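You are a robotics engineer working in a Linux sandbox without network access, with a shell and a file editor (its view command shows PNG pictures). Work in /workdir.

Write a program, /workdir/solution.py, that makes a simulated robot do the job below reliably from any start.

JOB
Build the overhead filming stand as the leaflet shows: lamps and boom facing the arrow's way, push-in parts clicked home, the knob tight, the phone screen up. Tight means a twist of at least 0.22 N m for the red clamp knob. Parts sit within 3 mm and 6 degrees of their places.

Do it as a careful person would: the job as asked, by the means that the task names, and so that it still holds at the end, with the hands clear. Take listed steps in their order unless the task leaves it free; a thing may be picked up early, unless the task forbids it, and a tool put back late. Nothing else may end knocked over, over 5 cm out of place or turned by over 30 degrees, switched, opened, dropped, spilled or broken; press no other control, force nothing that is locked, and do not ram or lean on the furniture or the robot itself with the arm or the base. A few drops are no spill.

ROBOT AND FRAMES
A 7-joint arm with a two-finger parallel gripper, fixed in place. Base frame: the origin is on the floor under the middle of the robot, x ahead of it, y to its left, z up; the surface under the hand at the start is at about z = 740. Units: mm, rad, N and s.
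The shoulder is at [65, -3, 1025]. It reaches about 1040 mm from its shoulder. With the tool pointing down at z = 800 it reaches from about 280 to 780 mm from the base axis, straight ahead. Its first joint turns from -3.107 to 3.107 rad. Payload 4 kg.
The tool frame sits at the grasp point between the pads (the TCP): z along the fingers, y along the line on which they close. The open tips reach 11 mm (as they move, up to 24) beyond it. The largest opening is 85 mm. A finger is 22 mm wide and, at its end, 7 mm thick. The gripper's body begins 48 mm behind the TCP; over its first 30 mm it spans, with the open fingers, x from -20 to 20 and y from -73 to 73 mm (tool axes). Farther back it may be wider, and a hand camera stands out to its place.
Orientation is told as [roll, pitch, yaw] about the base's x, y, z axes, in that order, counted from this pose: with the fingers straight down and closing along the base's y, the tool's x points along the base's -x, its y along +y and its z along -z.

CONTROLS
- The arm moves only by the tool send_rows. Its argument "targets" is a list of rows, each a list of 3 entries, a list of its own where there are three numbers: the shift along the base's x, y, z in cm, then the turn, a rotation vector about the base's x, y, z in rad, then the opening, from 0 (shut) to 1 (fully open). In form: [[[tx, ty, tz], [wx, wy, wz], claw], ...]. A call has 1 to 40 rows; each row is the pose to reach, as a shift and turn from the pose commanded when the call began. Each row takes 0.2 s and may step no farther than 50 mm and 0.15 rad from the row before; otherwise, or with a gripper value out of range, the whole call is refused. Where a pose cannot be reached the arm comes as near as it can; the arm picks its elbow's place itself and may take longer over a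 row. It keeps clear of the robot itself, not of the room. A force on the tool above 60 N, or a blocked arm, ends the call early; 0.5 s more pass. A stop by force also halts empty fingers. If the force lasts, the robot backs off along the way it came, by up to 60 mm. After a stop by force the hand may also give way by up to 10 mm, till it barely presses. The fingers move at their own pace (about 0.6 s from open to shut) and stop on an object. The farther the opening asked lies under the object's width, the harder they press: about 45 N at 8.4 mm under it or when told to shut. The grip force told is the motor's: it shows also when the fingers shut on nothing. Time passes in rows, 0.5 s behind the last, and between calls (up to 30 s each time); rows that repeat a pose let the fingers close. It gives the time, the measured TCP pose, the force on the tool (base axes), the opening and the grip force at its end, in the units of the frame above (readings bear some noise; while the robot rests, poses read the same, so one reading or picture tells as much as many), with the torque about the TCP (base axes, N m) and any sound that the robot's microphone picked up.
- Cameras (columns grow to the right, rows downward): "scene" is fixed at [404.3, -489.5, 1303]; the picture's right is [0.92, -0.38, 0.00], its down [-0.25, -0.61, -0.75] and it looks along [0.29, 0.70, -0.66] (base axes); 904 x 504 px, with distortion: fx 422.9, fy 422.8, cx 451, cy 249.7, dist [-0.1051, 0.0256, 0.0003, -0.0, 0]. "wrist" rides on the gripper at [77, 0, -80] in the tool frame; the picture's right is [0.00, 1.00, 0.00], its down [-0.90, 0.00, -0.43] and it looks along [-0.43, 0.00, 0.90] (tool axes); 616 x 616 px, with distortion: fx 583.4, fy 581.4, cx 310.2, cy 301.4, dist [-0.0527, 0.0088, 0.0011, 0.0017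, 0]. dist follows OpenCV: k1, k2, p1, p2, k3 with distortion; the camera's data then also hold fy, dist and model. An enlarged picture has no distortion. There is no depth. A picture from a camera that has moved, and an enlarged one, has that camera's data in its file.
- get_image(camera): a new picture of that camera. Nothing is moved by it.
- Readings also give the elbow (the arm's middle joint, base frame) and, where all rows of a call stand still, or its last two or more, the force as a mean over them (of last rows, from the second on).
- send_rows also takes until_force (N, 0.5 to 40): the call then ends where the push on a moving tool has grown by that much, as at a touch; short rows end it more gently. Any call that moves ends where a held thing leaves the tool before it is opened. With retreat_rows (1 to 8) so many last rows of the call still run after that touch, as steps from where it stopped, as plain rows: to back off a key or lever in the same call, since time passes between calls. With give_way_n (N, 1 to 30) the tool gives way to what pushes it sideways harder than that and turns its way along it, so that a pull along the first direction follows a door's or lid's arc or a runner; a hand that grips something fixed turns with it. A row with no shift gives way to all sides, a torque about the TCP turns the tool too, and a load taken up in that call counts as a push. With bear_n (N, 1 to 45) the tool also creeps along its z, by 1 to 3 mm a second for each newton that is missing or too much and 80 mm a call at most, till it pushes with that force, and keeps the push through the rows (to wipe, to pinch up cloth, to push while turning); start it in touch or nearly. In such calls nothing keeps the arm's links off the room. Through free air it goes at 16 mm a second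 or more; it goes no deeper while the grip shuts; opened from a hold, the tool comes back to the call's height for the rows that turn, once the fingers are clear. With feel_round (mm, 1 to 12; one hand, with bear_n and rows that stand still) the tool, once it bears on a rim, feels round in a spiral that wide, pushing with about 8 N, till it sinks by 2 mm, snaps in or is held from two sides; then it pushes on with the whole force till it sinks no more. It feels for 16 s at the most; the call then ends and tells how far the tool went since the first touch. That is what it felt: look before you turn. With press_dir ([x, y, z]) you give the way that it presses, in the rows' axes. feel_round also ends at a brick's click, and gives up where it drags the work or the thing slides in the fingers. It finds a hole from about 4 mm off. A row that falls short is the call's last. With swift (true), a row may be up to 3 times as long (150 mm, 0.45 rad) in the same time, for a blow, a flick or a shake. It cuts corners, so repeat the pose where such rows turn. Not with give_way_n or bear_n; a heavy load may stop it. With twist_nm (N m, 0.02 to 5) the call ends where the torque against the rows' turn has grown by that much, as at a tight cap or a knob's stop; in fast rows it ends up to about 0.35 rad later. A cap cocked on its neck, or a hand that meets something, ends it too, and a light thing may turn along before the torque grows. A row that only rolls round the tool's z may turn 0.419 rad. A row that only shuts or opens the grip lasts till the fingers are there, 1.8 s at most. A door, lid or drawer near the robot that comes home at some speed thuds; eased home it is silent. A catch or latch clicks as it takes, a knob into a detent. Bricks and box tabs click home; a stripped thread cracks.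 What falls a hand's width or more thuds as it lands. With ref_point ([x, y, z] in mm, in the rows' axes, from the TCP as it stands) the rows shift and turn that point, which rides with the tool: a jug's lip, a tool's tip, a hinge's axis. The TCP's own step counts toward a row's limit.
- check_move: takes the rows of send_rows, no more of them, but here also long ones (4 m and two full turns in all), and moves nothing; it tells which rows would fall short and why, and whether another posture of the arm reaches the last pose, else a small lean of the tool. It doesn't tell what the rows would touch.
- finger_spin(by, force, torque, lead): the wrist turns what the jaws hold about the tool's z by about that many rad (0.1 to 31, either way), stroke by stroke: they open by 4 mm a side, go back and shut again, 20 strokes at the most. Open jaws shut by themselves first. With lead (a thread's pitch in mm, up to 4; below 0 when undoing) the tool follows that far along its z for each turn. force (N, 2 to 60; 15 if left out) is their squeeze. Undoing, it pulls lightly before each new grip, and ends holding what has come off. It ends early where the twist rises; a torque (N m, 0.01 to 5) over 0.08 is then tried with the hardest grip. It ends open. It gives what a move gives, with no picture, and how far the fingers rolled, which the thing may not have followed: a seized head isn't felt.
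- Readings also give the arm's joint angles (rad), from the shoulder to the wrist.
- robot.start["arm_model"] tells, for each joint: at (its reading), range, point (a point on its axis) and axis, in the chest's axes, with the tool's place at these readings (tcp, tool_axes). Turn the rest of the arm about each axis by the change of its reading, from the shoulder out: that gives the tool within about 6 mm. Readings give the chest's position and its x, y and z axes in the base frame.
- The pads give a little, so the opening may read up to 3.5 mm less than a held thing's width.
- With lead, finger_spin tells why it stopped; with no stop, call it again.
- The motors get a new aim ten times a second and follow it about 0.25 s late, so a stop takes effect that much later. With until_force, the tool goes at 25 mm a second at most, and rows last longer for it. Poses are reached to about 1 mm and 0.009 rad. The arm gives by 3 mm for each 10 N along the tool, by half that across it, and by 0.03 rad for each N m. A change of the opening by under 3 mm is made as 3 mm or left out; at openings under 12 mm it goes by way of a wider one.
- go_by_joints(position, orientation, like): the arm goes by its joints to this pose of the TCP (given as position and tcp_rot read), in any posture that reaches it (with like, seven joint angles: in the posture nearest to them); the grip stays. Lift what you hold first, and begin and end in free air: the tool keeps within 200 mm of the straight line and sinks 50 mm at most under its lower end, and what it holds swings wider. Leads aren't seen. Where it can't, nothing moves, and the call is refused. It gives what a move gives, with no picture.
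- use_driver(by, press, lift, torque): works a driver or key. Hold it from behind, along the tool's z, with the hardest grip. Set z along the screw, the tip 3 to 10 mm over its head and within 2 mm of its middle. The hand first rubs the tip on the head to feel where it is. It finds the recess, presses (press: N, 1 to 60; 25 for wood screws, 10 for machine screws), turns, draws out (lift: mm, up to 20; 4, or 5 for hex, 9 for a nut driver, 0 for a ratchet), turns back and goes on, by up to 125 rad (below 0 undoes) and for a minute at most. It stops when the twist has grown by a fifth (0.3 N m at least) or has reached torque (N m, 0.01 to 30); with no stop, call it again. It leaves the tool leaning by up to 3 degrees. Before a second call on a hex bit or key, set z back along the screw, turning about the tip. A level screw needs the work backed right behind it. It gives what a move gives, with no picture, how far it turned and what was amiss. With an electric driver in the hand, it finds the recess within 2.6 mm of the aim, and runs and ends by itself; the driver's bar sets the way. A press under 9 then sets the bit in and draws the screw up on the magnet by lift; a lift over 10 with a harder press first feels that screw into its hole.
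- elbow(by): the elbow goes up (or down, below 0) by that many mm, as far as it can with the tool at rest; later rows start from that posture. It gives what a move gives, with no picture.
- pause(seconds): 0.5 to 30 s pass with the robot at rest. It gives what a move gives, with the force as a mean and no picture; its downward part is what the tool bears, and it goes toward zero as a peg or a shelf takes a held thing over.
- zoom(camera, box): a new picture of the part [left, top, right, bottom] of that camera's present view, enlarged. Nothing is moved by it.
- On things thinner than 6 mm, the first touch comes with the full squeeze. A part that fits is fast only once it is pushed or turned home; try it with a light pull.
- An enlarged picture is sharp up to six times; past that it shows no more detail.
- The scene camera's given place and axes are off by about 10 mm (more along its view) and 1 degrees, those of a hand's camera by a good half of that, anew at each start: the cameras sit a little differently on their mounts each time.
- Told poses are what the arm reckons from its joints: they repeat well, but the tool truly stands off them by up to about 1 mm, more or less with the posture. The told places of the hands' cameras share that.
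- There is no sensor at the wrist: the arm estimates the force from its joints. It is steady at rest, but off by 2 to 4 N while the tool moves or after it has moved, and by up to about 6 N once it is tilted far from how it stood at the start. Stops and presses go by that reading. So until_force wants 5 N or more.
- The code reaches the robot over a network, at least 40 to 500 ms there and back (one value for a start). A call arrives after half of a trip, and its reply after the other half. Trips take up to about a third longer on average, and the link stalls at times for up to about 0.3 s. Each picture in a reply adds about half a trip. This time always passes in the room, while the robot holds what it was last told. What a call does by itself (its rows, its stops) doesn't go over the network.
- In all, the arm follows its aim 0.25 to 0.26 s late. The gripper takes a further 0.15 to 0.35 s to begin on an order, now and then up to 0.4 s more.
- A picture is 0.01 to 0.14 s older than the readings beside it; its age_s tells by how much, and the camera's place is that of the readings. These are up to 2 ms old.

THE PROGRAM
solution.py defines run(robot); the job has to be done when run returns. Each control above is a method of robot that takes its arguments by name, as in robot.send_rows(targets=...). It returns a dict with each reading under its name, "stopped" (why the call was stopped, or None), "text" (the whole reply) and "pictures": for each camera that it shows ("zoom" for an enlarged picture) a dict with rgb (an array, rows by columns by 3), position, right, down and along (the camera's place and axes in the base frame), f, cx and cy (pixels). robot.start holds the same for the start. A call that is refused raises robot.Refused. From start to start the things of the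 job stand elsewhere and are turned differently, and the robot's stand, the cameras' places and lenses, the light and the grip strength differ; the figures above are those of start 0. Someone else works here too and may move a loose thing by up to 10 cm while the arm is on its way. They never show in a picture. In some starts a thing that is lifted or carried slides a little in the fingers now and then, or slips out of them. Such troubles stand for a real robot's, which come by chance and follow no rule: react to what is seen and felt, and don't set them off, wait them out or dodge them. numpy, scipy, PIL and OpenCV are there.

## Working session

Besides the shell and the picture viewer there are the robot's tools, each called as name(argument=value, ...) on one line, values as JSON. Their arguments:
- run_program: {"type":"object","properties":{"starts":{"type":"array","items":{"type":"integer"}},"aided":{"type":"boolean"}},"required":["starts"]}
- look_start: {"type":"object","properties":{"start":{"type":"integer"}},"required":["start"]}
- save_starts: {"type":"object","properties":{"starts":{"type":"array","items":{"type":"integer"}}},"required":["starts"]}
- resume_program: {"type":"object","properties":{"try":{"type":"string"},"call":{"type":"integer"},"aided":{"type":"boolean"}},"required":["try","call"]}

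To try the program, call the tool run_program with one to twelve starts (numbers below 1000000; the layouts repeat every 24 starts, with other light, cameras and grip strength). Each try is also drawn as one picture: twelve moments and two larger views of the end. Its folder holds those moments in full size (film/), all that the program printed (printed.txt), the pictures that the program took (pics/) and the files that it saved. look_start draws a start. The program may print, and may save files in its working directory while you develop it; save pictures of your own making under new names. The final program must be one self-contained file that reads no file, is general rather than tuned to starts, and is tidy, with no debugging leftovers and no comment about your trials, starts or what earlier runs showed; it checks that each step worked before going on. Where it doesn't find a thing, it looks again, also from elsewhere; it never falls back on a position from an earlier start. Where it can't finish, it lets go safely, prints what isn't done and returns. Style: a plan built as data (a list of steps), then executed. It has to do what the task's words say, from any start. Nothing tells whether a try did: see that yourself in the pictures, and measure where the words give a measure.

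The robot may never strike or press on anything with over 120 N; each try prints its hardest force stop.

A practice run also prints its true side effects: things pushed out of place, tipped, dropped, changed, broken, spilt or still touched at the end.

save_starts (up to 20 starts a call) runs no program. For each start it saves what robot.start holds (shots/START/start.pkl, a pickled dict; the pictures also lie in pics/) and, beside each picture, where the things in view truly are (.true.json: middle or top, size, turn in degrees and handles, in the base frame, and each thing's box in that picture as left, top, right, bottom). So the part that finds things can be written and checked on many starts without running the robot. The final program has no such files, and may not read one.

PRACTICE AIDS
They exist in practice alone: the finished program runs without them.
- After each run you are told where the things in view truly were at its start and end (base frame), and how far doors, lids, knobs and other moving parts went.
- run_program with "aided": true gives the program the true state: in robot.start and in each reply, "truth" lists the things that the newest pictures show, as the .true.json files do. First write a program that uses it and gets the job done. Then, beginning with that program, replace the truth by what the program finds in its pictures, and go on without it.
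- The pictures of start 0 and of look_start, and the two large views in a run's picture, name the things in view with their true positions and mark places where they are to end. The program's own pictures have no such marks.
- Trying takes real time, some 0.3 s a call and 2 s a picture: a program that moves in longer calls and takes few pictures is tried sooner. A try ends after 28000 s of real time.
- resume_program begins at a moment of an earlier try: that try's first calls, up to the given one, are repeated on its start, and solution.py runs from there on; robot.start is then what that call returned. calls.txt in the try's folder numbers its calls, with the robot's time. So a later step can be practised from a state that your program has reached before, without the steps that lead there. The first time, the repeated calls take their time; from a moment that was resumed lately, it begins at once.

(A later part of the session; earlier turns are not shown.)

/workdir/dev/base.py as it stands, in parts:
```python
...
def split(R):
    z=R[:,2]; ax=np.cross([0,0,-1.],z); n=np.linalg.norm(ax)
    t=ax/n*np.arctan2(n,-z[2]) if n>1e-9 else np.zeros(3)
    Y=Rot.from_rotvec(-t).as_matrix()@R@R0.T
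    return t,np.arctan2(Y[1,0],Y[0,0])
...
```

```bash
cd /workdir; cat src/i_job.py; cat dev/x_note.py dev/x_knob.py dev/build.py; cat dev/lib.py
```

```text
# ---------------------------------------------------------------- the job

@dataclass(frozen=True)
class Step:
    """Puts a part of a kind at a seat in its host's frame; it goes depth mm in, and ends by the method named."""
    name: str
    kind: str
    host: str
    seat: tuple
    depth: float
    method: str


PLAN = [
    Step("microphone", "microphone", "foot", (-40, -43, 13), 12, "click"),
    Step("left lamp", "lamp", "foot", (44, 45, 13), 12, "click"),
    Step("right lamp", "lamp", "foot", (44, -45, 13), 12, "click"),
    Step("column", "column", "foot", (8, 0, 12), 28, "click"),
    Step("boom", "boom", "column", (0, 0, 141), 18, "click"),
    Step("knob", "knob", "column", (0, 0, 161), 6.5, "screw"),
    Step("lower weight", "weight", "boom", (-68, 0, 20), 34, "lay"),
    Step("upper weight", "weight", "boom", (-68, 0, 34), 20, "lay"),
    Step("cradle", "cradle", "boom", (104, 0, 8), 12, "click"),
    Step("phone", "phone", "cradle", (0, 0, 17), 6.5, "lay"),
]
FOOT_VIEWS = [(0.6, 0.85), (1.6, 0.05), (PI, 0.15), (-1.6, 0.75), (-0.5, 0.4)]
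SURVEY = [(330, 90, -0.6, 0.5), (170, 110, -0.5, 0.4), (10, 110, -0.3, 0.4), (-150, 110, -0.9, 0.45),
          (-300, 110, -0.2, 0.5), (-330, -120, -0.3, 0.3), (-150, -150, -0.9, 0.3), (40, -150, -0.4, 0.15),
          (260, -120, -0.9, 0.4)]
WIDE_SURVEY = [(480, 0, -0.3, 0.5), (360, 280, -0.3, 0.7), (100, 150, -1.2, 0.6), (-100, 150, -0.3, 0.7),
               (-280, 300, -0.3, 0.7), (-450, 250, -0.3, 0.6), (-520, 0, -0.3, 0.5)]
KIT_SHAPE = Shape(FOOT.solids + BOARD.solids, 3.0)


class Builder:
    def __init__(self, robot):
        self.arm = Arm(robot)
        self.bench = self.planner = None
        self.stand = {}
        self.held = self.grip = None

    def go(self, goal):
        self.arm.follow(self.planner.route(goal, self.held, self.grip))

    def glance(self, target, distance, aside, slant, part=None):
        self.go(self.planner.vantage(target, distance, aside, slant, part))
        return self.arm.look()

    # ------------------------------------------------------------ getting to know the bench

    def find_foot(self):
        arm = self.arm
        scene = View(arm.robot.start["pictures"]["scene"])
        foot, _ = spot_foot(scene, (0, 0), 800, 6.0, np.radians(np.arange(0, 360, 3)), 420)
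        self.bench = Bench(foot)
        self.planner = Planner(arm, self.bench)
        out = heading(foot[:3, 1])

        def visit(T):
            arm.follow(between(arm.aim, T, arm.turns_to(between(arm.aim, T))))

        visit(shifted(arm.aim, max(0, 1040 - arm.aim[2, 3]) * UP))
        visit(viewing(apply(foot, (0, 0, 20)), 420, out + 0.6, 0.55))
        foot, _ = fit_foot(arm.look(), foot, 90)
        views = []
        for aside, slant in FOOT_VIEWS:
            visit(viewing(apply(foot, (0, 0, 20)), 370 if slant < 0.6 else 430, out + aside, slant))
            views.append(arm.look(apply(foot, FOOT.corners), 15))
        foot = guess_mount([fit_foot(view, foot, 40)[0] for view in views], views, arm.mount)
        self.bench.__init__(foot)
        return views

    def tour(self, stops):
        return [self.glance(apply(self.bench.board, (x, y, 20)), 450, aside, slant) for x, y, aside, slant in stops]

    def survey(self):
        close = self.find_foot()
        bench = self.bench
        views = self.tour(SURVEY)
        bench.__init__(calibrate(KIT_SHAPE, bench.board, close + views, self.arm.mount))
        self.stand["foot"] = bench.parts[0]
        bench.fit_leaflet(views)
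        bench.search(views, RESTS[:1])
        if bench.missing():
            bench.search(views + self.tour(WIDE_SURVEY))

    def locate(self, part):
        """Looks at a part from two sides and fits its pose anew."""
        views = [self.glance(part.middle, 380, aside, 0.6, part) for aside in (-1.4, -0.25)]
        T, worth = self.bench.settle(part, part.pose, views)
        note("locate", part, T, worth, views)
        if worth < LEAST_MERIT:
            raise Trouble(f"the {part.kind} is not where it was")
        part.pose = T

    # ------------------------------------------------------------ one step

    def seats(self, step):
        seat = self.stand[step.host].pose @ pose(step.seat)
        return [seat @ spin(angle) for angle in round_about(FOLDS[step.kind] or 12)]

    def take(self, part, grasp):
        arm = self.arm
        arm.opening = grasp.opening
        self.go(backed(part.pose @ grasp.grip, BACK_OFF))
        view = arm.look()
        T, worth = self.bench.refit(part, part.pose, [view], (2, 1.2, 0.7, 0.4), (np.eye(3), (1, 1, 0.5, 0.01, 0.01, 0.03)))
        note("before grasp", part, T, worth, [view])
        if worth < 0.8 * LEAST_MERIT:
            raise Trouble(f"the {part.kind} is not where it was")
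        part.pose = T
        if arm.line(part.pose @ grasp.grip, until_force=10):
            raise Trouble("the hand met something")
        arm.grip(0)
        if not -4 < arm.gap - grasp.hold.width < 2.5:
            raise Trouble(f"the fingers closed to {arm.gap} mm")
        self.held, self.grip = part, grasp.grip
        arm.line(shifted(arm.aim, LIFT * UP))

    def measure(self, host, loose):
        """Fits the held part and its host in one picture; gives nothing."""
        arm, part = self.arm, self.held
        part.pose = arm.aim @ inverse(self.grip)
        view = arm.look(apply(part.pose, part.shape.corners), 22)
        part.pose = arm.aim @ inverse(self.grip)
        slack = arm.aim[:3, :3], np.array([1.0, 0.7, 1.0, 0.01, 0.02, 0.015]) * loose
        T, worth = self.bench.refit(part, part.pose, [view], (2, 1.2, 0.7, 0.4, 0.25), slack)
        note("in hand", part, T, worth, [view])
        part.pose, self.grip = T, inverse(T) @ arm.aim
        slack = np.eye(3), np.array([1.0, 1.0, 0.3, 0.001, 0.001, 0.004]) * loose
        T, worth = self.bench.refit(host, host.pose, [view], (2, 1.2, 0.7, 0.4, 0.25), slack)
        note("host", host, T, worth, [view])
        host.pose = T

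    def bring(self, step, grasp):
        """Carries the held part to just above its seat, lined up with it; gives the tool's pose at home."""
        arm, host = self.arm, self.stand[step.host]
        seat = inverse(host.pose) @ grasp.seat
        over = shifted(grasp.seat @ self.grip, (step.depth + HOVER) * UP)
        aside = [over @ pose((0, y, 0)) for y in (35, -35, 0)] if step.host != "foot" else [over]
        self.go(aside[0])
        self.measure(host, 1.0)
        arm.line(over)
        for _ in range(3):
            home = host.pose @ seat @ self.grip
            arm.line(shifted(home, (step.depth + 3) * UP))
            self.measure(host, 0.4)
            home = host.pose @ seat @ self.grip
            error = (host.pose @ seat)[:2, 3] - self.held.pose[:2, 3]
            note("error", error, turn_between(self.held.pose, host.pose @ seat))
            if length(error) < 0.25:
                break
        return home

    def height(self, home):
        """How far the tool is above its pose at home."""
        return self.arm.tool[2, 3] - home[2, 3]

    def slide_in(self, step, home):
        arm = self.arm
        arm.line(shifted(home, (step.depth + 1.5) * UP))
        arm.line(shifted(home, -1.5 * UP), step=5, until_force=7)
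        note("lowered", self.height(home))
        if self.height(home) > step.depth - 2.5:
            arm.call("send_rows", targets=arm.rows([arm.aim] * 5, arm.aim), bear_n=12, feel_round=3, press_dir=[0, 0, -1])
            note("felt", self.height(home))

    def click(self, step, home):
        self.slide_in(step, home)
        self.arm.call("send_rows", targets=self.arm.rows([self.arm.aim] * 15, self.arm.aim), bear_n=30, press_dir=[0, 0, -1])
        note("pushed", self.height(home))

    def lay(self, step, home):
        self.slide_in(step, home)

    def screw(self, step, home):
        arm = self.arm
        arm.line(shifted(home, (step.depth + 1.5) * UP))
        arm.line(shifted(home, -1.5 * UP), step=5, until_force=6)
        note("lowered", self.height(home))
        for _ in range(3):
            arm.call("finger_spin", by=20, force=30, torque=0.3, lead=1.25)
            note("spun", self.height(home))
            if arm.reading["stopped"]:
                break

    def let_go(self, width):
        arm = self.arm
        self.held.pose = arm.tool @ inverse(self.grip)
        arm.grip(width + 12)
        self.held = self.grip = None
        arm.line(backed(arm.aim, BACK_OFF))

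    def perform(self, step):
        parts = [part for part in self.bench.parts if part.kind == step.kind and not part.fitted and part.pose is not None]
        for part in parts:
            self.locate(part)
        grasps = [(part, self.planner.grasp(part, self.seats(step), step.depth, 4.5 * (step.kind == "cradle"))) for part in parts]
        grasps = [(part, grasp) for part, grasp in grasps if grasp]
        if not grasps:
            raise Trouble(f"no way to take the {step.kind}")
        part, grasp = min(grasps, key=lambda choice: choice[1].cost)
        note("grasp", grasp)
        self.take(part, grasp)
        home = self.bring(step, grasp)
        getattr(self, step.method)(step, home)
        self.let_go(grasp.hold.width)
        part.fitted = True
        host = self.stand[step.host]
        seat = host.pose @ pose(step.seat)
        views = [self.glance(apply(seat, part.shape.middle), 300, aside, 0.8, part) for aside in (-1.4, -0.25)]
        T, worth = self.bench.refit(part, seat, views, (3, 2, 1.2, 0.7, 0.4))
        part.pose = seat
        note("placed", part, T, worth, views)
        self.stand[step.name] = part


def run(robot):
    builder = Builder(robot)
    builder.survey()
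    for step in PLAN:
        note("STEP", step.name)
        builder.perform(step)
import pickle as _pickle, time as _time
from PIL import Image as _Image
np.set_printoptions(precision=2, suppress=True, linewidth=170)
_n = [0, 0]
def _show(T): return f"{T[:3,3]} rpy {Rotation.from_matrix(T[:3,:3]).as_euler('xyz',degrees=True)}"
def note(what, *a):
    if a and isinstance(a[0], Part) and len(a) == 4:
        part, T, worth, views = a
        _n[0] += 1
        D = inverse(part.pose) @ T
        print(f"  [{_n[0]}] {what} {part.kind} merit {worth:.2f} moved {T[:3,3]-part.pose[:3,3]} {np.degrees(turn_between(part.pose,T))} at {_show(T)}")
        ims = []
        for v in views:
            im = v.rgb.copy()
            p = visible_edges(part.shape, T, v, _B[0].bench.things(part), 500)[0]
            for q in v.project(apply(T, p))[0]:
                cv2.circle(im, tuple(int(x) for x in np.round(q * 16)), 10, (0, 255, 0), -1, cv2.LINE_AA, 4)
            ims.append(im)
        _Image.fromarray(np.hstack(ims)).save(f"n{_n[0]:03d}_{what.replace(' ','_')}_{part.kind}.jpg", quality=88)
        _pickle.dump(dict(what=what, kind=part.kind, T=T, prior=part.pose, mount=views[0].mount, tool=_B[0].arm.aim, gap=_B[0].arm.gap,
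                          board=_B[0].bench.board, leaflet=_B[0].bench.leaflet, parts=[(p.kind, p.pose, p.fitted, p is part) for p in _B[0].bench.parts],
                          views=[(v.K, v.told, v.hand[0][1], v.gap, cv2.imencode('.jpg', v.rgb, [1, 97])[1]) for v in views]), open(f"n{_n[0]:03d}.pkl", "wb"))
    elif a and isinstance(a[0], Grasp):
        g = a[0]; print(f"  {what} cost {g.cost:.2f} width {g.hold.width} opening {g.opening} grip {_show(g.grip @ DOWN)}")
    else:
        print(" ", what, *[round(x, 2) if isinstance(x, float) else x for x in a])
_B = []
_init = Builder.__init__
def _init2(self, robot): _init(self, robot); _B.append(self)
Builder.__init__ = _init2
_view = Arm.view
def _view2(self, picture):
    v = _view(self, picture); v.gap = self.gap; return v
Arm.view = _view2
_call = Arm.call
def _call2(self, control, **k):
    r = _call(self, control, **k)
    opts = {a: b for a, b in k.items() if a != 'targets'}
    if opts or r['stopped'] or VERBOSE:
        print(f"      > t {r['t']} {control} {opts} stopped={r['stopped']} F {r['wrist_force']} M {r['ft_torque']} gap {r['finger_gap']} z {r['position'][2]}")
        extra = [l for l in r['text'].split('\n') if not any(l.startswith(x) for x in ('t:', 'position', 'tcp_rot', 'wrist_force', 'ft_torque', 'finger_gap', 'grip_force', 'joint', 'elbow', 'chest'))]
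        print('        ', ' | '.join(extra)[:500])
    return r
Arm.call = _call2
VERBOSE = False
def run(robot):
    def tell(what, r):
        extra = [l for l in r['text'].split('\n') if not any(l.startswith(x) for x in ('t:', 'position', 'tcp_rot', 'wrist_force', 'ft_torque', 'finger_gap', 'grip_force', 'joint', 'elbow', 'chest'))]
        print(what, 'z', r['position'][2], 'yaw', r['tcp_rot'][2], 'F', r['wrist_force'], 'M', r['ft_torque'], 'gap', r['finger_gap'], r['grip_force'], extra)
    def knob():
        r = robot.get_image(camera='wrist')
        print('   truth', [(t['name'][:12], t['centre'], t['yaw']) for t in r.get('truth', []) if any(k in t['name'] for k in ('knob', 'boom', 'foot', 'column'))])
    tell('start', robot.start)
    r = robot.send_rows(targets=[[[0, 0, 0], [0, 0, 0.1 * k], 0.72] for k in range(1, 24)])
    tell('back', r)
    r = robot.send_rows(targets=[[[0, 0, 0], [0, 0, 0], 0]] * 4)
    tell('shut', r); knob()
    for k in range(22):
        d = 0.5 if k < 3 else 0.1
        r = robot.send_rows(targets=[[[0, 0, 0], [0, 0, -d * j / 4], 0] for j in (1, 2, 3, 4, 4, 4)])
        tell(f'roll {k}', r)
        if k % 3 == 2: knob()
import glob,sys
s=''.join(open(f).read() for f in sorted(glob.glob('/workdir/src/*.py')))
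for f in sys.argv[1:]: s+='\n\n'+open(f).read()
open('/workdir/solution.py','w').write(s.rstrip()+'\n')
import glob,json,pickle,sys,os
import numpy as np
np.set_printoptions(precision=3,suppress=True,linewidth=160)
from PIL import Image
for _f in sorted(glob.glob('/workdir/src/*.py')): exec(compile(open(_f).read(),_f,'exec'))
def loadpic(path):
    c=json.load(open(path.replace('.png','.json')))
    c['rgb']=np.array(Image.open(path).convert('RGB'))
    return c
def draw(view,items,others=(),scale=1,colour=(0,255,0),img=None):
    im=cv2.resize(view.rgb,None,fx=scale,fy=scale,interpolation=cv2.INTER_CUBIC) if img is None else img
    for sh,T in items:
        p,a,s=visible_edges(sh,T,view,others,5000)
        if len(p)==0: continue
        for q in view.project(apply(T,p))[0]:
            cv2.circle(im,tuple(int(x) for x in np.round(((q+.5)*scale-.5)*16)),10,colour,-1,cv2.LINE_AA,4)
    return im
def sheet(ims,out,cols=3,w=None):
    if w: ims=[cv2.resize(i,(w,int(i.shape[0]*w/i.shape[1])),interpolation=cv2.INTER_AREA) for i in ims]
    H=max(i.shape[0] for i in ims);W=max(i.shape[1] for i in ims);n=(len(ims)+cols-1)//cols
    M=np.zeros((H*n,W*cols,3),np.uint8)
    for k,i in enumerate(ims): M[k//cols*H:k//cols*H+i.shape[0],k%cols*W:k%cols*W+i.shape[1]]=i
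    Image.fromarray(M).save(out)
def show(T): return f"{T[:3,3].round(2)} rpy {Rotation.from_matrix(T[:3,:3]).as_euler('xyz',degrees=True).round(2)}"
def fitdims(make,dims,cases,free=None,reaches=(2,1.2,.7,.4,.3,.2,.2),others=(),slack=None):
    """cases: list of [T, views]; joint fit of dims and poses"""
    dims=dict(dims); free=free or list(dims); d0=dict(dims)
    for reach in reaches:
        sh=make(**dims)
        every=lambda s:[x for so in s.solids for x in (so,*so.holes)]
        ends=lambda s:[np.vstack(c) for c in zip(*(x.edges[:2] for x in every(s)))]
        a,b=ends(sh); Ds=[]
        for k in free:
            a2,b2=ends(make(**{**dims,k:dims[k]+.01})); Ds.append(((a2-a)/.01,(b2-b)/.01))
        nf=len(free); n=nf+6*len(cases); A=np.zeros((n,n)); B=np.zeros(n)
        A[range(nf),range(nf)]=1/2.**2; B[:nf]=[(d0[k]-dims[k])/4 for k in free]
        for ci,c in enumerate(cases):
            T=c[0]; about=apply(T,sh.middle); o=nf+6*ci
            A[range(o,o+6),range(o,o+6)]+=1/np.array(c[2] if len(c)>2 else [10,10,10,.2,.2,.2])**2
            for v in c[1]:
                e=visible_edges(sh,T,v,others,3000)
                if len(e[0])<6: continue
                P,N,off,w=edge_terms(v,T,e,reach)
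                u=(((e[0][:,None]-a)*(b-a)).sum(2)/((b-a)**2).sum(1).clip(1e-9)).clip(0,1)
                dist=np.linalg.norm(a+u[...,None]*(b-a)-e[0][:,None],axis=2); j=dist.argmin(1); u=u[np.arange(len(j)),j][:,None]
                J=np.zeros((len(P),n)); Nl=N@T[:3,:3]
                for i,(da,db) in enumerate(Ds): J[:,i]=((da[j]*(1-u)+db[j]*u)*Nl).sum(1)
                J[:,o:o+6]=slopes(P,N,about)
                A+=J.T@(J*w[:,None]); B+=J.T@(off*w)
        x=np.linalg.solve(A,B); sd=np.sqrt(np.diag(np.linalg.inv(A)))
        for i,k in enumerate(free): dims[k]+=x[i]
        for ci,c in enumerate(cases): c[0]=nudged(c[0],x[nf+6*ci:nf+6*ci+6],apply(c[0],sh.middle))
    print({k:f'{dims[k]:.2f}±{sd[i]:.2f}' for i,k in enumerate(free)})
    return dims
def loadsurvey(path):
    d=pickle.load(open(path,'rb')); d['mount']=np.eye(4); d['views']={}
    for e in d['log']:
        K=e['K']; T=e['told']
        v=View(dict(f=K[0,0],fy=K[1,1],cx=K[0,2],cy=K[1,2],rgb=cv2.imdecode(e['jpg'],1),position=T[:3,3],right=T[:3,0],down=T[:3,1],along=T[:3,2]),d['mount'],[(finger_shape(round(e['gap'])),T@inverse(d['camera']))])
        v.tool=e['tool']; d['views'].setdefault(e['kind'],[]).append(v)
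    return d
```

View /workdir/start0/pics/000_scene.png

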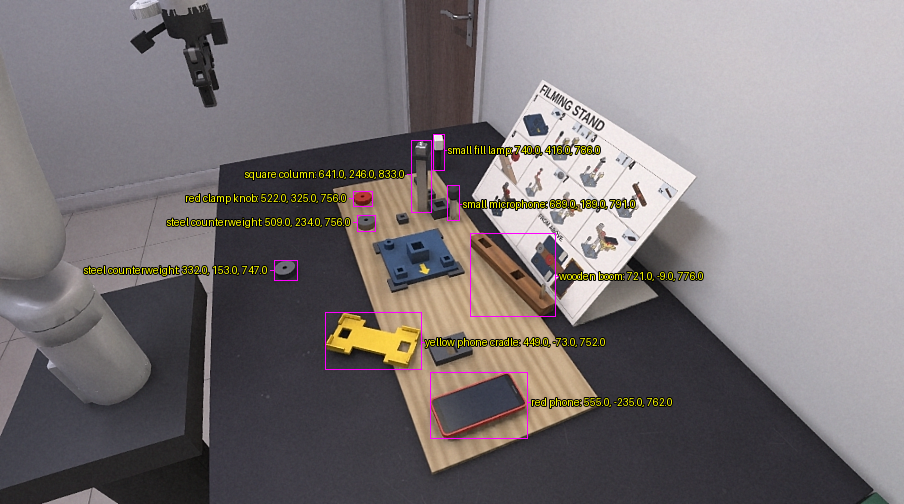

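```bash
cd /workdir; ls runs/009_start4 | head -120; sed -n 195,240p runs/009_start4/calls.txt | cut -c1-200; cat runs/011_start4/printed.txt | cut -c1-260; cat runs/010_start4/printed.txt | cut -c1-300
```

```text
calls.txt
film
film.png
n001.pkl
n001_locate_microphone.jpg
n002.pkl
n002_before_grasp_microphone.jpg
n003.pkl
n003_in_hand_microphone.jpg
n004.pkl
n004_host_foot.jpg
n005.pkl
n005_in_hand_microphone.jpg
n006.pkl
n006_host_foot.jpg
n007.pkl
n007_in_hand_microphone.jpg
n008.pkl
n008_host_foot.jpg
n009.pkl
n009_in_hand_microphone.jpg
n010.pkl
n010_host_foot.jpg
n011.pkl
n011_placed_microphone.jpg
n012.pkl
n012_locate_lamp.jpg
n013.pkl
n013_locate_lamp.jpg
n014.pkl
n014_before_grasp_lamp.jpg
n015.pkl
n015_in_hand_lamp.jpg
n016.pkl
n016_host_foot.jpg
n017.pkl
n017_in_hand_lamp.jpg
n018.pkl
n018_host_foot.jpg
n019.pkl
n019_in_hand_lamp.jpg
n020.pkl
n020_host_foot.jpg
n021.pkl
n021_in_hand_lamp.jpg
n022.pkl
n022_host_foot.jpg
n023.pkl
n023_placed_lamp.jpg
n024.pkl
n024_locate_lamp.jpg
n025.pkl
n025_before_grasp_lamp.jpg
n026.pkl
n026_in_hand_lamp.jpg
n027.pkl
n027_host_foot.jpg
n028.pkl
n028_in_hand_lamp.jpg
n029.pkl
n029_host_foot.jpg
n030.pkl
n030_placed_lamp.jpg
n031.pkl
n031_locate_column.jpg
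n032.pkl
n032_before_grasp_column.jpg
n033.pkl
n033_in_hand_column.jpg
n034.pkl
n034_host_foot.jpg
n035.pkl
n035_in_hand_column.jpg
n036.pkl
n036_host_foot.jpg
n037.pkl
n037_in_hand_column.jpg
n038.pkl
n038_host_foot.jpg
n039.pkl
n039_in_hand_column.jpg
n040.pkl
n040_host_foot.jpg
n041.pkl
n041_placed_column.jpg
n042.pkl
n042_locate_boom.jpg
n043.pkl
n043_before_grasp_boom.jpg
n044.pkl
n044_in_hand_boom.jpg
n045.pkl
n045_host_column.jpg
n046.pkl
n046_in_hand_boom.jpg
n047.pkl
n047_host_column.jpg
n048.pkl
n048_in_hand_boom.jpg
n049.pkl
n049_host_column.jpg
n050.pkl
n050_in_hand_boom.jpg
n051.pkl
n051_host_column.jpg
n052.pkl
n052_placed_boom.jpg
n053.pkl
n053_locate_knob.jpg
n054.pkl
n054_before_grasp_knob.jpg
n055.pkl
n055_in_hand_knob.jpg
n056.pkl
n056_host_column.jpg
n057.pkl
n057_in_hand_knob.jpg
n058.pkl
n058_host_column.jpg
n059.pkl
195 399.4 s zoom
196 400.7 s send_rows
197 401.9 s send_rows
198 402.0 s zoom
199 403.1 s send_rows
200 403.2 s zoom
201 404.4 s send_rows
202 404.4 s zoom
203 405.6 s send_rows
204 406.7 s send_rows
205 469.8 s finger_spin
206 530.8 s finger_spin
207 566.3 s finger_spin
208 567.6 s send_rows
209 569.2 s send_rows
210 573.9 s send_rows
211 575.9 s send_rows
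212 576.0 s get_image
213 579.8 s send_rows
214 579.9 s get_image
215 583.9 s send_rows
216 584.0 s get_image
217 587.6 s send_rows
218 587.7 s get_image
219 591.7 s send_rows
220 591.8 s get_image
221 595.5 s send_rows
222 595.5 s get_image
223 604.0 s send_rows
224 608.6 s send_rows
225 611.9 s send_rows
226 612.0 s get_image
227 615.5 s send_rows
228 617.5 s send_rows
229 618.7 s send_rows
230 622.1 s send_rows
231 622.2 s zoom
232 623.5 s send_rows
233 624.7 s send_rows
234 624.8 s zoom
235 625.9 s send_rows
236 625.9 s zoom
237 627.0 s send_rows
238 627.1 s zoom
239 628.2 s send_rows
240 629.4 s send_rows
start z 952.6 yaw -0.044 F [-1.0, 0.5, 2.5] M [0.09, -0.13, 0.08] gap 60.8 0.2 ['taken']
back z 953.4 yaw 2.264 F [-0.5, -1.3, 2.7] M [0.35, -0.1, 0.1] gap 60.8 0.1 []
shut z 953.5 yaw 2.258 F [-1.3, -0.9, 2.8] M [0.31, -0.13, 0.16] gap 42.0 35.2 ['mean force: [-0.95, -1.12, 3.01]']
   truth [('wooden boom', [576.0, -39.0, 929.0], -90.0), ('square colum', [576.0, -15.0, 845.0], -90.0), ('red clamp kn', [576.0, -15.0, 930.0], 133.0), ('blue iron fo', [576.0, -7.0, 769.0], -90.0)]
roll 0 z 953.5 yaw 1.761 F [-1.0, 0.8, 1.8] M [-0.02, -0.16, 0.01] gap 42.0 34.7 ['mean force: [-0.86, 0.62, 2.1]']
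roll 1 z 953.4 yaw 1.26 F [-1.0, -1.7, 3.7] M [0.41, -0.03, -0.05] gap 42.0 35.0 ['mean force: [-0.49, -1.36, 3.8]']
roll 2 z 953.4 yaw 0.758 F [-0.2, -0.1, 1.9] M [0.19, -0.31, 0.11] gap 42.0 34.6 ['mean force: [-0.02, -0.1, 1.56]']
   truth [('wooden boom', [576.0, -39.0, 929.0], -90.0), ('square colum', [576.0, -15.0, 845.0], -90.0), ('red clamp kn', [575.0, -15.0, 929.0], 47.0), ('blue iron fo', [576.0, -7.0, 769.0], -90.0)]
roll 3 z 953.3 yaw 0.66 F [0.3, 1.9, 2.5] M [-0.06, -0.31, 0.09] gap 42.0 34.7 ['mean force: [0.04, 1.96, 2.48]']
roll 4 z 953.3 yaw 0.553 F [0.5, -1.7, 1.6] M [0.4, -0.29, 0.06] gap 42.0 34.7 ['mean force: [0.37, -1.61, 1.49]']
roll 5 z 953.3 yaw 0.452 F [1.3, 1.5, 2.2] M [0.09, -0.16, 0.16] gap 42.0 34.4 ['mean force: [1.27, 1.44, 2.15]']
   truth [('wooden boom', [576.0, -39.0, 929.0], -90.0), ('square colum', [575.0, -15.0, 845.0], -90.0), ('red clamp kn', [575.0, -15.0, 929.0], 29.0), ('blue iron fo', [576.0, -7.0, 769.0], -90.0)]
roll 6 z 953.2 yaw 0.354 F [0.7, -0.7, 4.0] M [0.3, -0.22, 0.14] gap 42.0 35.0 ['mean force: [0.87, -0.69, 3.98]']
roll 7 z 953.2 yaw 0.257 F [0.1, -0.3, 1.3] M [0.22, -0.33, 0.18] gap 42.0 34.8 ['mean force: [0.25, -0.42, 1.38]']
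roll 8 z 953.2 yaw 0.155 F [1.6, -0.2, 3.9] M [0.18, -0.11, 0.1] gap 42.0 34.9 ['mean force: [1.67, -0.37, 3.93]']
   truth [('wooden boom', [576.0, -39.0, 929.0], -90.0), ('square colum', [575.0, -15.0, 845.0], -90.0), ('red clamp kn', [575.0, -15.0, 929.0], 12.0), ('blue iron fo', [575.0, -7.0, 769.0], -90.0)]
roll 9 z 953.2 yaw 0.056 F [1.4, 1.1, 2.7] M [-0.02, -0.34, 0.21] gap 42.0 34.4 ['mean force: [1.45, 1.24, 2.72]']
roll 10 z 953.2 yaw -0.047 F [0.5, 1.1, 2.9] M [-0.01, -0.52, 0.17] gap 42.0 34.6 ['mean force: [0.81, 1.24, 2.71]']
roll 11 z 953.2 yaw -0.147 F [2.8, 0.6, 2.0] M [0.11, -0.15, 0.21] gap 42.0 34.6 ['mean force: [2.67, 0.42, 2.05]']
   truth [('wooden boom', [575.0, -39.0, 929.0], -90.0), ('square colum', [575.0, -15.0, 845.0], -90.0), ('red clamp kn', [575.0, -15.0, 929.0], -5.0), ('blue iron fo', [575.0, -7.0, 769.0], -90.0)]
roll 12 z 953.2 yaw -0.236 F [1.6, 0.0, 3.2] M [0.14, -0.18, 0.17] gap 42.0 35.0 ['mean force: [1.53, -0.24, 3.26]']
roll 13 z 953.2 yaw -0.339 F [1.3, 0.5, 2.4] M [0.11, -0.26, 0.26] gap 42.0 34.8 ['mean force: [1.31, 0.45, 2.48]']
roll 14 z 953.2 yaw -0.44 F [1.6, 0.0, 2.6] M [0.19, -0.3, 0.19] gap 42.0 34.3 ['mean force: [1.65, 0.05, 2.64]']
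   truth [('wooden boom', [575.0, -39.0, 929.0], -90.0), ('square colum', [575.0, -15.0, 845.0], -90.0), ('red clamp kn', [575.0, -15.0, 929.0], -21.0), ('blue iron fo', [575.0, -7.0, 769.0], -90.0)]
roll 15 z 953.3 yaw -0.539 F [2.5, -1.4, 2.6] M [0.02, -0.05, 0.41] gap 42.0 34.6 ['mean force: [2.67, -1.35, 2.6]']
roll 16 z 953.4 yaw -0.637 F [-0.7, -2.4, 3.8] M [0.04, 0.04, 0.35] gap 41.6 34.4 ['mean force: [-0.6, -2.45, 3.57]']
roll 17 z 953.5 yaw -0.733 F [0.2, -1.5, 5.3] M [0.3, 0.05, 0.34] gap 41.6 33.2 ['mean force: [-0.03, -1.8, 4.76]', 'heard: pop']
   truth [('wooden boom', [575.0, -38.0, 929.0], -92.0), ('square colum', [575.0, -15.0, 845.0], -92.0), ('red clamp kn', [575.0, -15.0, 929.0], -33.0), ('blue iron fo', [575.0, -7.0, 769.0], -90.0)]
roll 18 z 953.6 yaw -0.83 F [-1.1, 0.0, 5.2] M [0.33, -0.19, 0.31] gap 40.7 31.0 ['mean force: [-1.29, -0.09, 5.02]']
roll 19 z 953.8 yaw -0.862 F [1.9, 2.1, 5.7] M [0.26, -0.18, 0.54] gap 40.5 31.4 ['out of reach, approached as far as the arm can: row 4 (row 4: joint 6, 7 at its end (1 is at the shoulder); short by 3.0 mm and 0.07 rad)']
roll 20 z 953.5 yaw -0.871 F [4.9, 3.3, 6.8] M [0.38, -0.23, 0.68] gap 40.5 31.2 ['out of reach, approached as far as the arm can: row 3 (row 3: joint 6, 7 at its end (1 is at the shoulder); short by 3.0 mm and 0.07 rad)']
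   truth [('wooden boom', [573.0, -40.0, 929.0], -92.0), ('square colum', [574.0, -16.0, 845.0], -92.0), ('red clamp kn', [573.0, -16.0, 929.0], -35.0), ('blue iron fo', [575.0, -7.0, 769.0], -90.0)]
roll 21 z 953.8 yaw -0.889 F [6.7, 1.9, 5.2] M [0.54, -0.2, 0.49] gap 40.7 31.5 ['out of reach, approached as far as the arm can: row 3 (row 3: joint 6, 7 at its end (1 is at the shoulder); short by 3.0 mm and 0.07 rad)']
start | t: 406.7 ; position: [577.1, -14.3, 954.0] ; tcp_rot: [0.009, 0.003, 0.801] ; wrist_force: [-0.8, -0.5, 2.3] ; ft_torque: [0.08, -0.08, 0.03] ; finger_gap: 40.5 ; grip_force: 34.3 ; joint angles: [0.086, 0.572, 0.199, 1.381, -0.117, 1.211, -2.215] ; elbow: [288.2, 13.9, 1377.9] ; joints allo
   truth [{'name': 'red clamp knob', 'centre': [576.0, -15.0, 935.0], 'size': [42.0, 42.0, 14.0], 'yaw': -120.0, 'tilt': 0, 'foot_top_z': [928.0, 942.0]}]
spin 0 | t: 424.6 ; position: [575.6, -14.8, 953.8] ; tcp_rot: [0.011, 0.012, -0.112] ; wrist_force: [-1.2, -1.4, 3.6] ; mean force: [-1.23, -1.46, 3.49] ; ft_torque: [0.32, -0.29, 0.19] ; finger_gap: 60.8 ; grip_force: 0.0 ; joint angles: [0.344, 0.625, 0.663, 1.396, -0.396, 1.265, -2.902] ; elbow:
   truth [{'name': 'red clamp knob', 'centre': [576.0, -15.0, 934.0], 'size': [42.0, 42.0, 14.0], 'yaw': 68.0, 'tilt': 0, 'foot_top_z': [927.0, 941.0]}]
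spin 1 | t: 451.0 ; position: [576.1, -15.1, 953.8] ; tcp_rot: [0.01, 0.007, 0.021] ; wrist_force: [-1.0, -1.7, 2.8] ; mean force: [-0.83, -1.6, 2.69] ; ft_torque: [0.34, -0.24, 0.0] ; finger_gap: 60.8 ; grip_force: 0.0 ; joint angles: [0.34, 0.623, 0.658, 1.398, -0.393, 1.262, -2.77] ; elbow: [296.
   truth [{'name': 'red clamp knob', 'centre': [576.0, -15.0, 934.0], 'size': [42.0, 42.0, 14.0], 'yaw': -104.0, 'tilt': 0, 'foot_top_z': [927.0, 941.0]}]
spin 2 | t: 477.4 ; position: [576.2, -15.0, 953.9] ; tcp_rot: [0.01, -0.002, 0.164] ; wrist_force: [-2.0, -2.2, 3.3] ; mean force: [-2.0, -2.33, 3.17] ; ft_torque: [0.36, -0.29, 0.01] ; finger_gap: 60.8 ; grip_force: 0.2 ; joint angles: [0.337, 0.614, 0.646, 1.407, -0.386, 1.248, -2.632] ; elbow: [
   truth [{'name': 'red clamp knob', 'centre': [576.0, -15.0, 933.0], 'size': [42.0, 42.0, 14.0], 'yaw': 84.0, 'tilt': 0, 'foot_top_z': [926.0, 940.0]}]
spin 3 | t: 503.5 ; position: [576.3, -15.3, 953.0] ; tcp_rot: [0.014, -0.005, 0.304] ; wrist_force: [-0.6, -0.2, 3.3] ; mean force: [-0.51, -0.21, 2.91] ; ft_torque: [0.23, -0.02, 0.19] ; finger_gap: 60.8 ; grip_force: 0.1 ; joint angles: [0.335, 0.614, 0.646, 1.408, -0.389, 1.248, -2.491] ; elbow:
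   truth [{'name': 'red clamp knob', 'centre': [576.0, -15.0, 932.0], 'size': [42.0, 42.0, 14.0], 'yaw': -87.0, 'tilt': 0, 'foot_top_z': [925.0, 940.0]}]
spin 4 | t: 529.1 ; position: [576.1, -15.5, 953.0] ; tcp_rot: [0.009, -0.007, 0.449] ; wrist_force: [0.5, 0.4, 2.7] ; mean force: [0.45, 0.54, 2.74] ; ft_torque: [0.05, 0.14, 0.08] ; finger_gap: 60.8 ; grip_force: 0.1 ; joint angles: [0.342, 0.614, 0.654, 1.412, -0.391, 1.244, -2.344] ; elbow: [294
   truth [{'name': 'red clamp knob', 'centre': [576.0, -15.0, 932.0], 'size': [42.0, 42.0, 14.0], 'yaw': 101.0, 'tilt': 0, 'foot_top_z': [925.0, 939.0]}]
spin 5 | t: 555.3 ; position: [576.2, -15.0, 953.9] ; tcp_rot: [0.004, -0.014, 0.588] ; wrist_force: [-0.2, -1.7, 4.1] ; mean force: [-0.21, -1.6, 4.09] ; ft_torque: [0.47, -0.01, 0.08] ; finger_gap: 60.8 ; grip_force: 0.1 ; joint angles: [0.36, 0.616, 0.686, 1.417, -0.41, 1.243, -2.189] ; elbow: [2
   truth [{'name': 'red clamp knob', 'centre': [576.0, -15.0, 931.0], 'size': [42.0, 42.0, 14.0], 'yaw': -71.0, 'tilt': 0, 'foot_top_z': [924.0, 938.0]}]
spin 6 | t: 581.9 ; position: [575.7, -14.9, 953.6] ; tcp_rot: [-0.01, -0.016, 0.725] ; wrist_force: [-1.1, 0.9, 2.8] ; mean force: [-1.29, 0.98, 2.94] ; ft_torque: [0.0, -0.13, 0.14] ; finger_gap: 60.8 ; grip_force: 0.1 ; joint angles: [0.346, 0.599, 0.639, 1.431, -0.374, 1.213, -2.08] ; elbow: [28
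   truth [{'name': 'red clamp knob', 'centre': [576.0, -15.0, 931.0], 'size': [42.0, 42.0, 14.0], 'yaw': 117.0, 'tilt': 0, 'foot_top_z': [924.0, 938.0]}]
spin 7 | t: 599.6 ; position: [576.0, -15.1, 953.3] ; tcp_rot: [0.0, -0.021, -0.183] ; wrist_force: [0.7, -1.9, 1.5] ; mean force: [0.67, -1.66, 1.46] ; ft_torque: [0.5, 0.11, 0.02] ; finger_gap: 60.8 ; grip_force: 0.1 ; joint angles: [0.459, 0.651, 0.857, 1.438, -0.504, 1.258, -2.885] ; elbow: [295
   truth [{'name': 'red clamp knob', 'centre': [576.0, -15.0, 930.0], 'size': [42.0, 42.0, 14.0], 'yaw': -55.0, 'tilt': 0, 'foot_top_z': [923.0, 937.0]}]
spin 8 | t: 625.1 ; position: [575.7, -14.9, 952.9] ; tcp_rot: [-0.014, -0.018, -0.044] ; wrist_force: [-0.8, 0.6, 2.4] ; mean force: [-0.71, 0.73, 2.58] ; ft_torque: [0.08, -0.12, 0.09] ; finger_gap: 60.8 ; grip_force: 0.0 ; joint angles: [0.447, 0.642, 0.817, 1.436, -0.469, 1.246, -2.775] ; elbow:
   truth [{'name': 'red clamp knob', 'centre': [576.0, -15.0, 930.0], 'size': [42.0, 42.0, 14.0], 'yaw': 133.0, 'tilt': 0, 'foot_top_z': [923.0, 937.0]}]
spin 9 | t: 657.4 ; position: [575.7, -14.6, 953.0] ; tcp_rot: [-0.03, -0.012, 0.227] ; wrist_force: [0.5, 1.7, 2.0] ; ft_torque: [-0.21, 0.07, 0.14] ; finger_gap: 40.7 ; grip_force: 34.3 ; joint angles: [0.429, 0.627, 0.766, 1.438, -0.424, 1.227, -2.543] ; elbow: [291.1, 98.0, 1363.2] ; chest posit
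   truth [{'name': 'red clamp knob', 'centre': [576.0, -15.0, 929.0], 'size': [42.0, 42.0, 14.0], 'yaw': -33.0, 'tilt': 0, 'foot_top_z': [922.0, 936.0]}]
```

```bash
cd /workdir; cat > dev/x_knob.py <<'EOF'
def run(robot):
    def tell(what, r):
        extra = [l for l in r['text'].split('\n') if not any(l.startswith(x) for x in ('t:', 'position', 'tcp_rot', 'wrist_force', 'ft_torque', 'finger_gap', 'grip_force', 'joint', 'elbow', 'chest'))]
        print(what, 'p', r['position'], 'yaw', r['tcp_rot'][2], 'F', r['wrist_force'], 'M', r['ft_torque'], 'gap', r['finger_gap'], r['grip_force'], extra)
        return r
    def knob():
        r = robot.get_image(camera='wrist')
        print('   truth', [(t['name'][:12], t['centre'], t['yaw']) for t in r.get('truth', []) if any(k in t['name'] for k in ('knob', 'boom', 'foot', 'column'))])
    def pull():
        z = robot.pause(seconds=0.5)['position'][2]
        for k in range(6):
            r = tell('up', robot.send_rows(targets=[[[0, 0, 0.1], [0, 0, 0], 0]] * 4))
            if r['wrist_force'][2] < -6: break
        knob()
        tell('down', robot.send_rows(targets=[[[0, 0, -0.1 * (k + 1)], [0, 0, 0], 0]] * 4))
    tell('start', robot.start)
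    tell('back', robot.send_rows(targets=[[[0, 0, 0], [0, 0, 0.1 * k], 0.72] for k in range(1, 32)]))
    tell('shut', robot.send_rows(targets=[[[0, 0, 0], [0, 0, 0], 0]] * 4)); knob()
    pull()
    for k in range(24):
        d = 0.5 if k < 3 else 0.1
        r = tell(f'roll {k}', robot.send_rows(targets=[[[0, 0, 0], [0, 0, -d * j / 4], 0] for j in (1, 2, 3, 4, 4, 4)]))
        if k % 3 == 2: knob()
        if 'pop' in r['text']: break
    knob()
    tell('open', robot.send_rows(targets=[[[0, 0, 0], [0, 0, 0], 0.65]] * 4)); knob()
    tell('shut', robot.send_rows(targets=[[[0, 0, 0], [0, 0, 0], 0]] * 4)); knob()
    pull()
    tell('push', robot.send_rows(targets=[[[0, 0, 0], [0, 0, 0], 0]] * 15, bear_n=25, press_dir=[0, 0, -1])); knob()
    tell('open', robot.send_rows(targets=[[[0, 0, 0], [0, 0, 0], 0.65]] * 4)); knob()
    tell('shut', robot.send_rows(targets=[[[0, 0, 0], [0, 0, 0], 0]] * 4)); knob()
    pull()
    tell('open', robot.send_rows(targets=[[[0, 0, 0], [0, 0, 0], 0.65]] * 4))
    tell('away', robot.send_rows(targets=[[[0, 0, k], [0, 0, 0], 0.65] for k in range(1, 9)])); knob()
EOF
cp dev/x_knob.py solution.py
```

```text
(no output)
```

resume_program(try="010_start4", call=223, aided=true)

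```text
start 4: the program ran to its end; ended at 710 s after 62 calls; force stops 0; side effects: none; picture: runs/012_start4/film.png
truly, at the start (base frame, mm): steel counterweight middle [552.0, 116.0, 756.0], turned -58.0 degrees; steel counterweight middle [474.0, 98.0, 756.0], turned 21.0 degrees; wooden boom middle [637.0, -145.0, 776.0], turned -169.0 degrees; red phone middle [555.0, -335.0, 762.0], turned -90.0 degrees; small fill lamp middle [701.0, 201.0, 795.0], turned 30.0 degrees; small fill lamp middle [732.0, 283.0, 786.0], turned 154.0 degrees; small microphone middle [701.0, -71.0, 791.0], turned 42.0 degrees; square column middle [701.0, 25.0, 833.0], turned -122.0 degrees; red clamp knob middle [472.0, 187.0, 756.0], turned -116.0 degrees; yellow phone cradle middle [442.0, -169.0, 752.0], turned 17.0 degrees; blue iron foot middle [575.0, -7.0, 769.0], turned -90.0 degrees; filming stand parts board middle [595.0, -45.0, 756.0], turned -90.0 degrees
truly, at the end (base frame, mm): steel counterweight middle [552.0, 116.0, 756.0], turned -58.0 degrees; steel counterweight middle [474.0, 98.0, 756.0], turned 21.0 degrees; wooden boom middle [575.0, -39.0, 929.0], turned -92.0 degrees; red phone middle [555.0, -335.0, 762.0], turned -90.0 degrees; small fill lamp middle [621.0, -51.0, 808.0], turned -90.0 degrees; small fill lamp middle [531.0, -51.0, 808.0], turned -90.0 degrees; small microphone middle [533.0, 33.0, 804.0], turned 48.0 degrees; square column middle [576.0, -15.0, 845.0], turned -92.0 degrees; red clamp knob middle [576.0, -15.0, 929.0], turned -35.0 degrees; yellow phone cradle middle [442.0, -169.0, 752.0], turned 17.0 degrees; blue iron foot middle [576.0, -7.0, 769.0], turned -90.0 degrees; filming stand parts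 board middle [595.0, -45.0, 756.0], turned -90.0 degrees; filming stand leaflet middle [874.0, -58.0, 873.0], turned -90.0 degrees
M [-0.02, 0.13, 0.24] gap 40.7 34.8 ['mean force: [-6.01, 2.69, 21.6]']
   truth [('wooden boom', [576.0, -39.0, 929.0], -92.0), ('square colum', [576.0, -15.0, 845.0], -92.0), ('red clamp kn', [576.0, -15.0, 929.0], -34.0), ('blue iron fo', [576.0, -7.0, 769.0], -90.0)]
open p [577.2, -14.5, 947.5] yaw 0.162 F [-0.4, 1.3, 4.0] M [-0.06, -0.07, 0.16] gap 55.6 0.0 ['mean force: [-0.55, 0.95, 3.34]']
   truth [('wooden boom', [575.0, -39.0, 929.0], -92.0), ('square colum', [576.0, -15.0, 845.0], -92.0), ('red clamp kn', [576.0, -15.0, 929.0], -34.0), ('blue iron fo', [576.0, -7.0, 769.0], -90.0)]
shut p [577.3, -14.4, 948.0] yaw 0.159 F [-2.4, 1.2, 3.9] M [-0.09, -0.46, 0.14] gap 40.7 35.5 ['mean force: [-1.92, 1.17, 4.06]', 'heard: pop']
   truth [('wooden boom', [575.0, -39.0, 929.0], -92.0), ('square colum', [576.0, -15.0, 845.0], -92.0), ('red clamp kn', [576.0, -15.0, 929.0], -35.0), ('blue iron fo', [576.0, -7.0, 769.0], -90.0)]
up p [577.2, -14.5, 948.0] yaw 0.161 F [-3.9, 1.6, 26.1] M [-0.05, -0.18, 0.16] gap 40.7 34.6 ['mean force: [-3.78, 1.65, 25.89]', 'heard: snap']
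up p [577.2, -14.5, 947.9] yaw 0.161 F [-3.3, 1.4, 24.4] M [-0.01, -0.18, 0.15] gap 40.7 35.0 ['mean force: [-3.28, 1.46, 24.4]']
up p [577.2, -14.5, 947.9] yaw 0.161 F [-2.8, 1.3, 22.6] M [-0.05, -0.16, 0.15] gap 40.7 34.9 ['mean force: [-2.83, 1.37, 22.77]']
up p [577.2, -14.5, 947.9] yaw 0.161 F [-2.5, 1.2, 21.2] M [-0.03, -0.22, 0.15] gap 40.7 34.9 ['mean force: [-2.43, 1.3, 21.14]']
up p [577.1, -14.5, 947.9] yaw 0.161 F [-2.0, 1.3, 19.5] M [0.0, -0.2, 0.14] gap 40.7 34.8 ['mean force: [-2.0, 1.24, 19.38]']
up p [577.1, -14.5, 947.9] yaw 0.159 F [-1.6, 1.3, 17.7] M [-0.04, -0.24, 0.1] gap 40.7 35.2 ['mean force: [-1.56, 1.19, 17.69]']
   truth [('wooden boom', [575.0, -39.0, 929.0], -92.0), ('square colum', [576.0, -15.0, 845.0], -92.0), ('red clamp kn', [576.0, -15.0, 929.0], -35.0), ('blue iron fo', [576.0, -7.0, 769.0], -90.0)]
down p [577.2, -14.6, 947.8] yaw 0.161 F [-4.3, 1.5, 28.0] M [0.07, -0.12, 0.12] gap 40.7 34.9 ['mean force: [-4.17, 1.34, 27.7]']
open p [578.3, -14.7, 947.8] yaw 0.161 F [-2.0, -0.5, 4.0] M [0.14, -0.15, 0.02] gap 55.6 0.0 ['mean force: [-2.44, -0.2, 3.98]']
away p [575.7, -15.0, 1013.1] yaw 0.161 F [-0.8, -1.5, 2.3] M [0.35, -0.03, 0.08] gap 55.6 0.1 []
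   truth [('wooden boom', [575.0, -39.0, 929.0], -92.0), ('square colum', [576.0, -15.0, 845.0], -92.0), ('red clamp kn', [576.0, -15.0, 929.0], -35.0), ('blue iron fo', [576.0, -7.0, 769.0], -90.0)]
```

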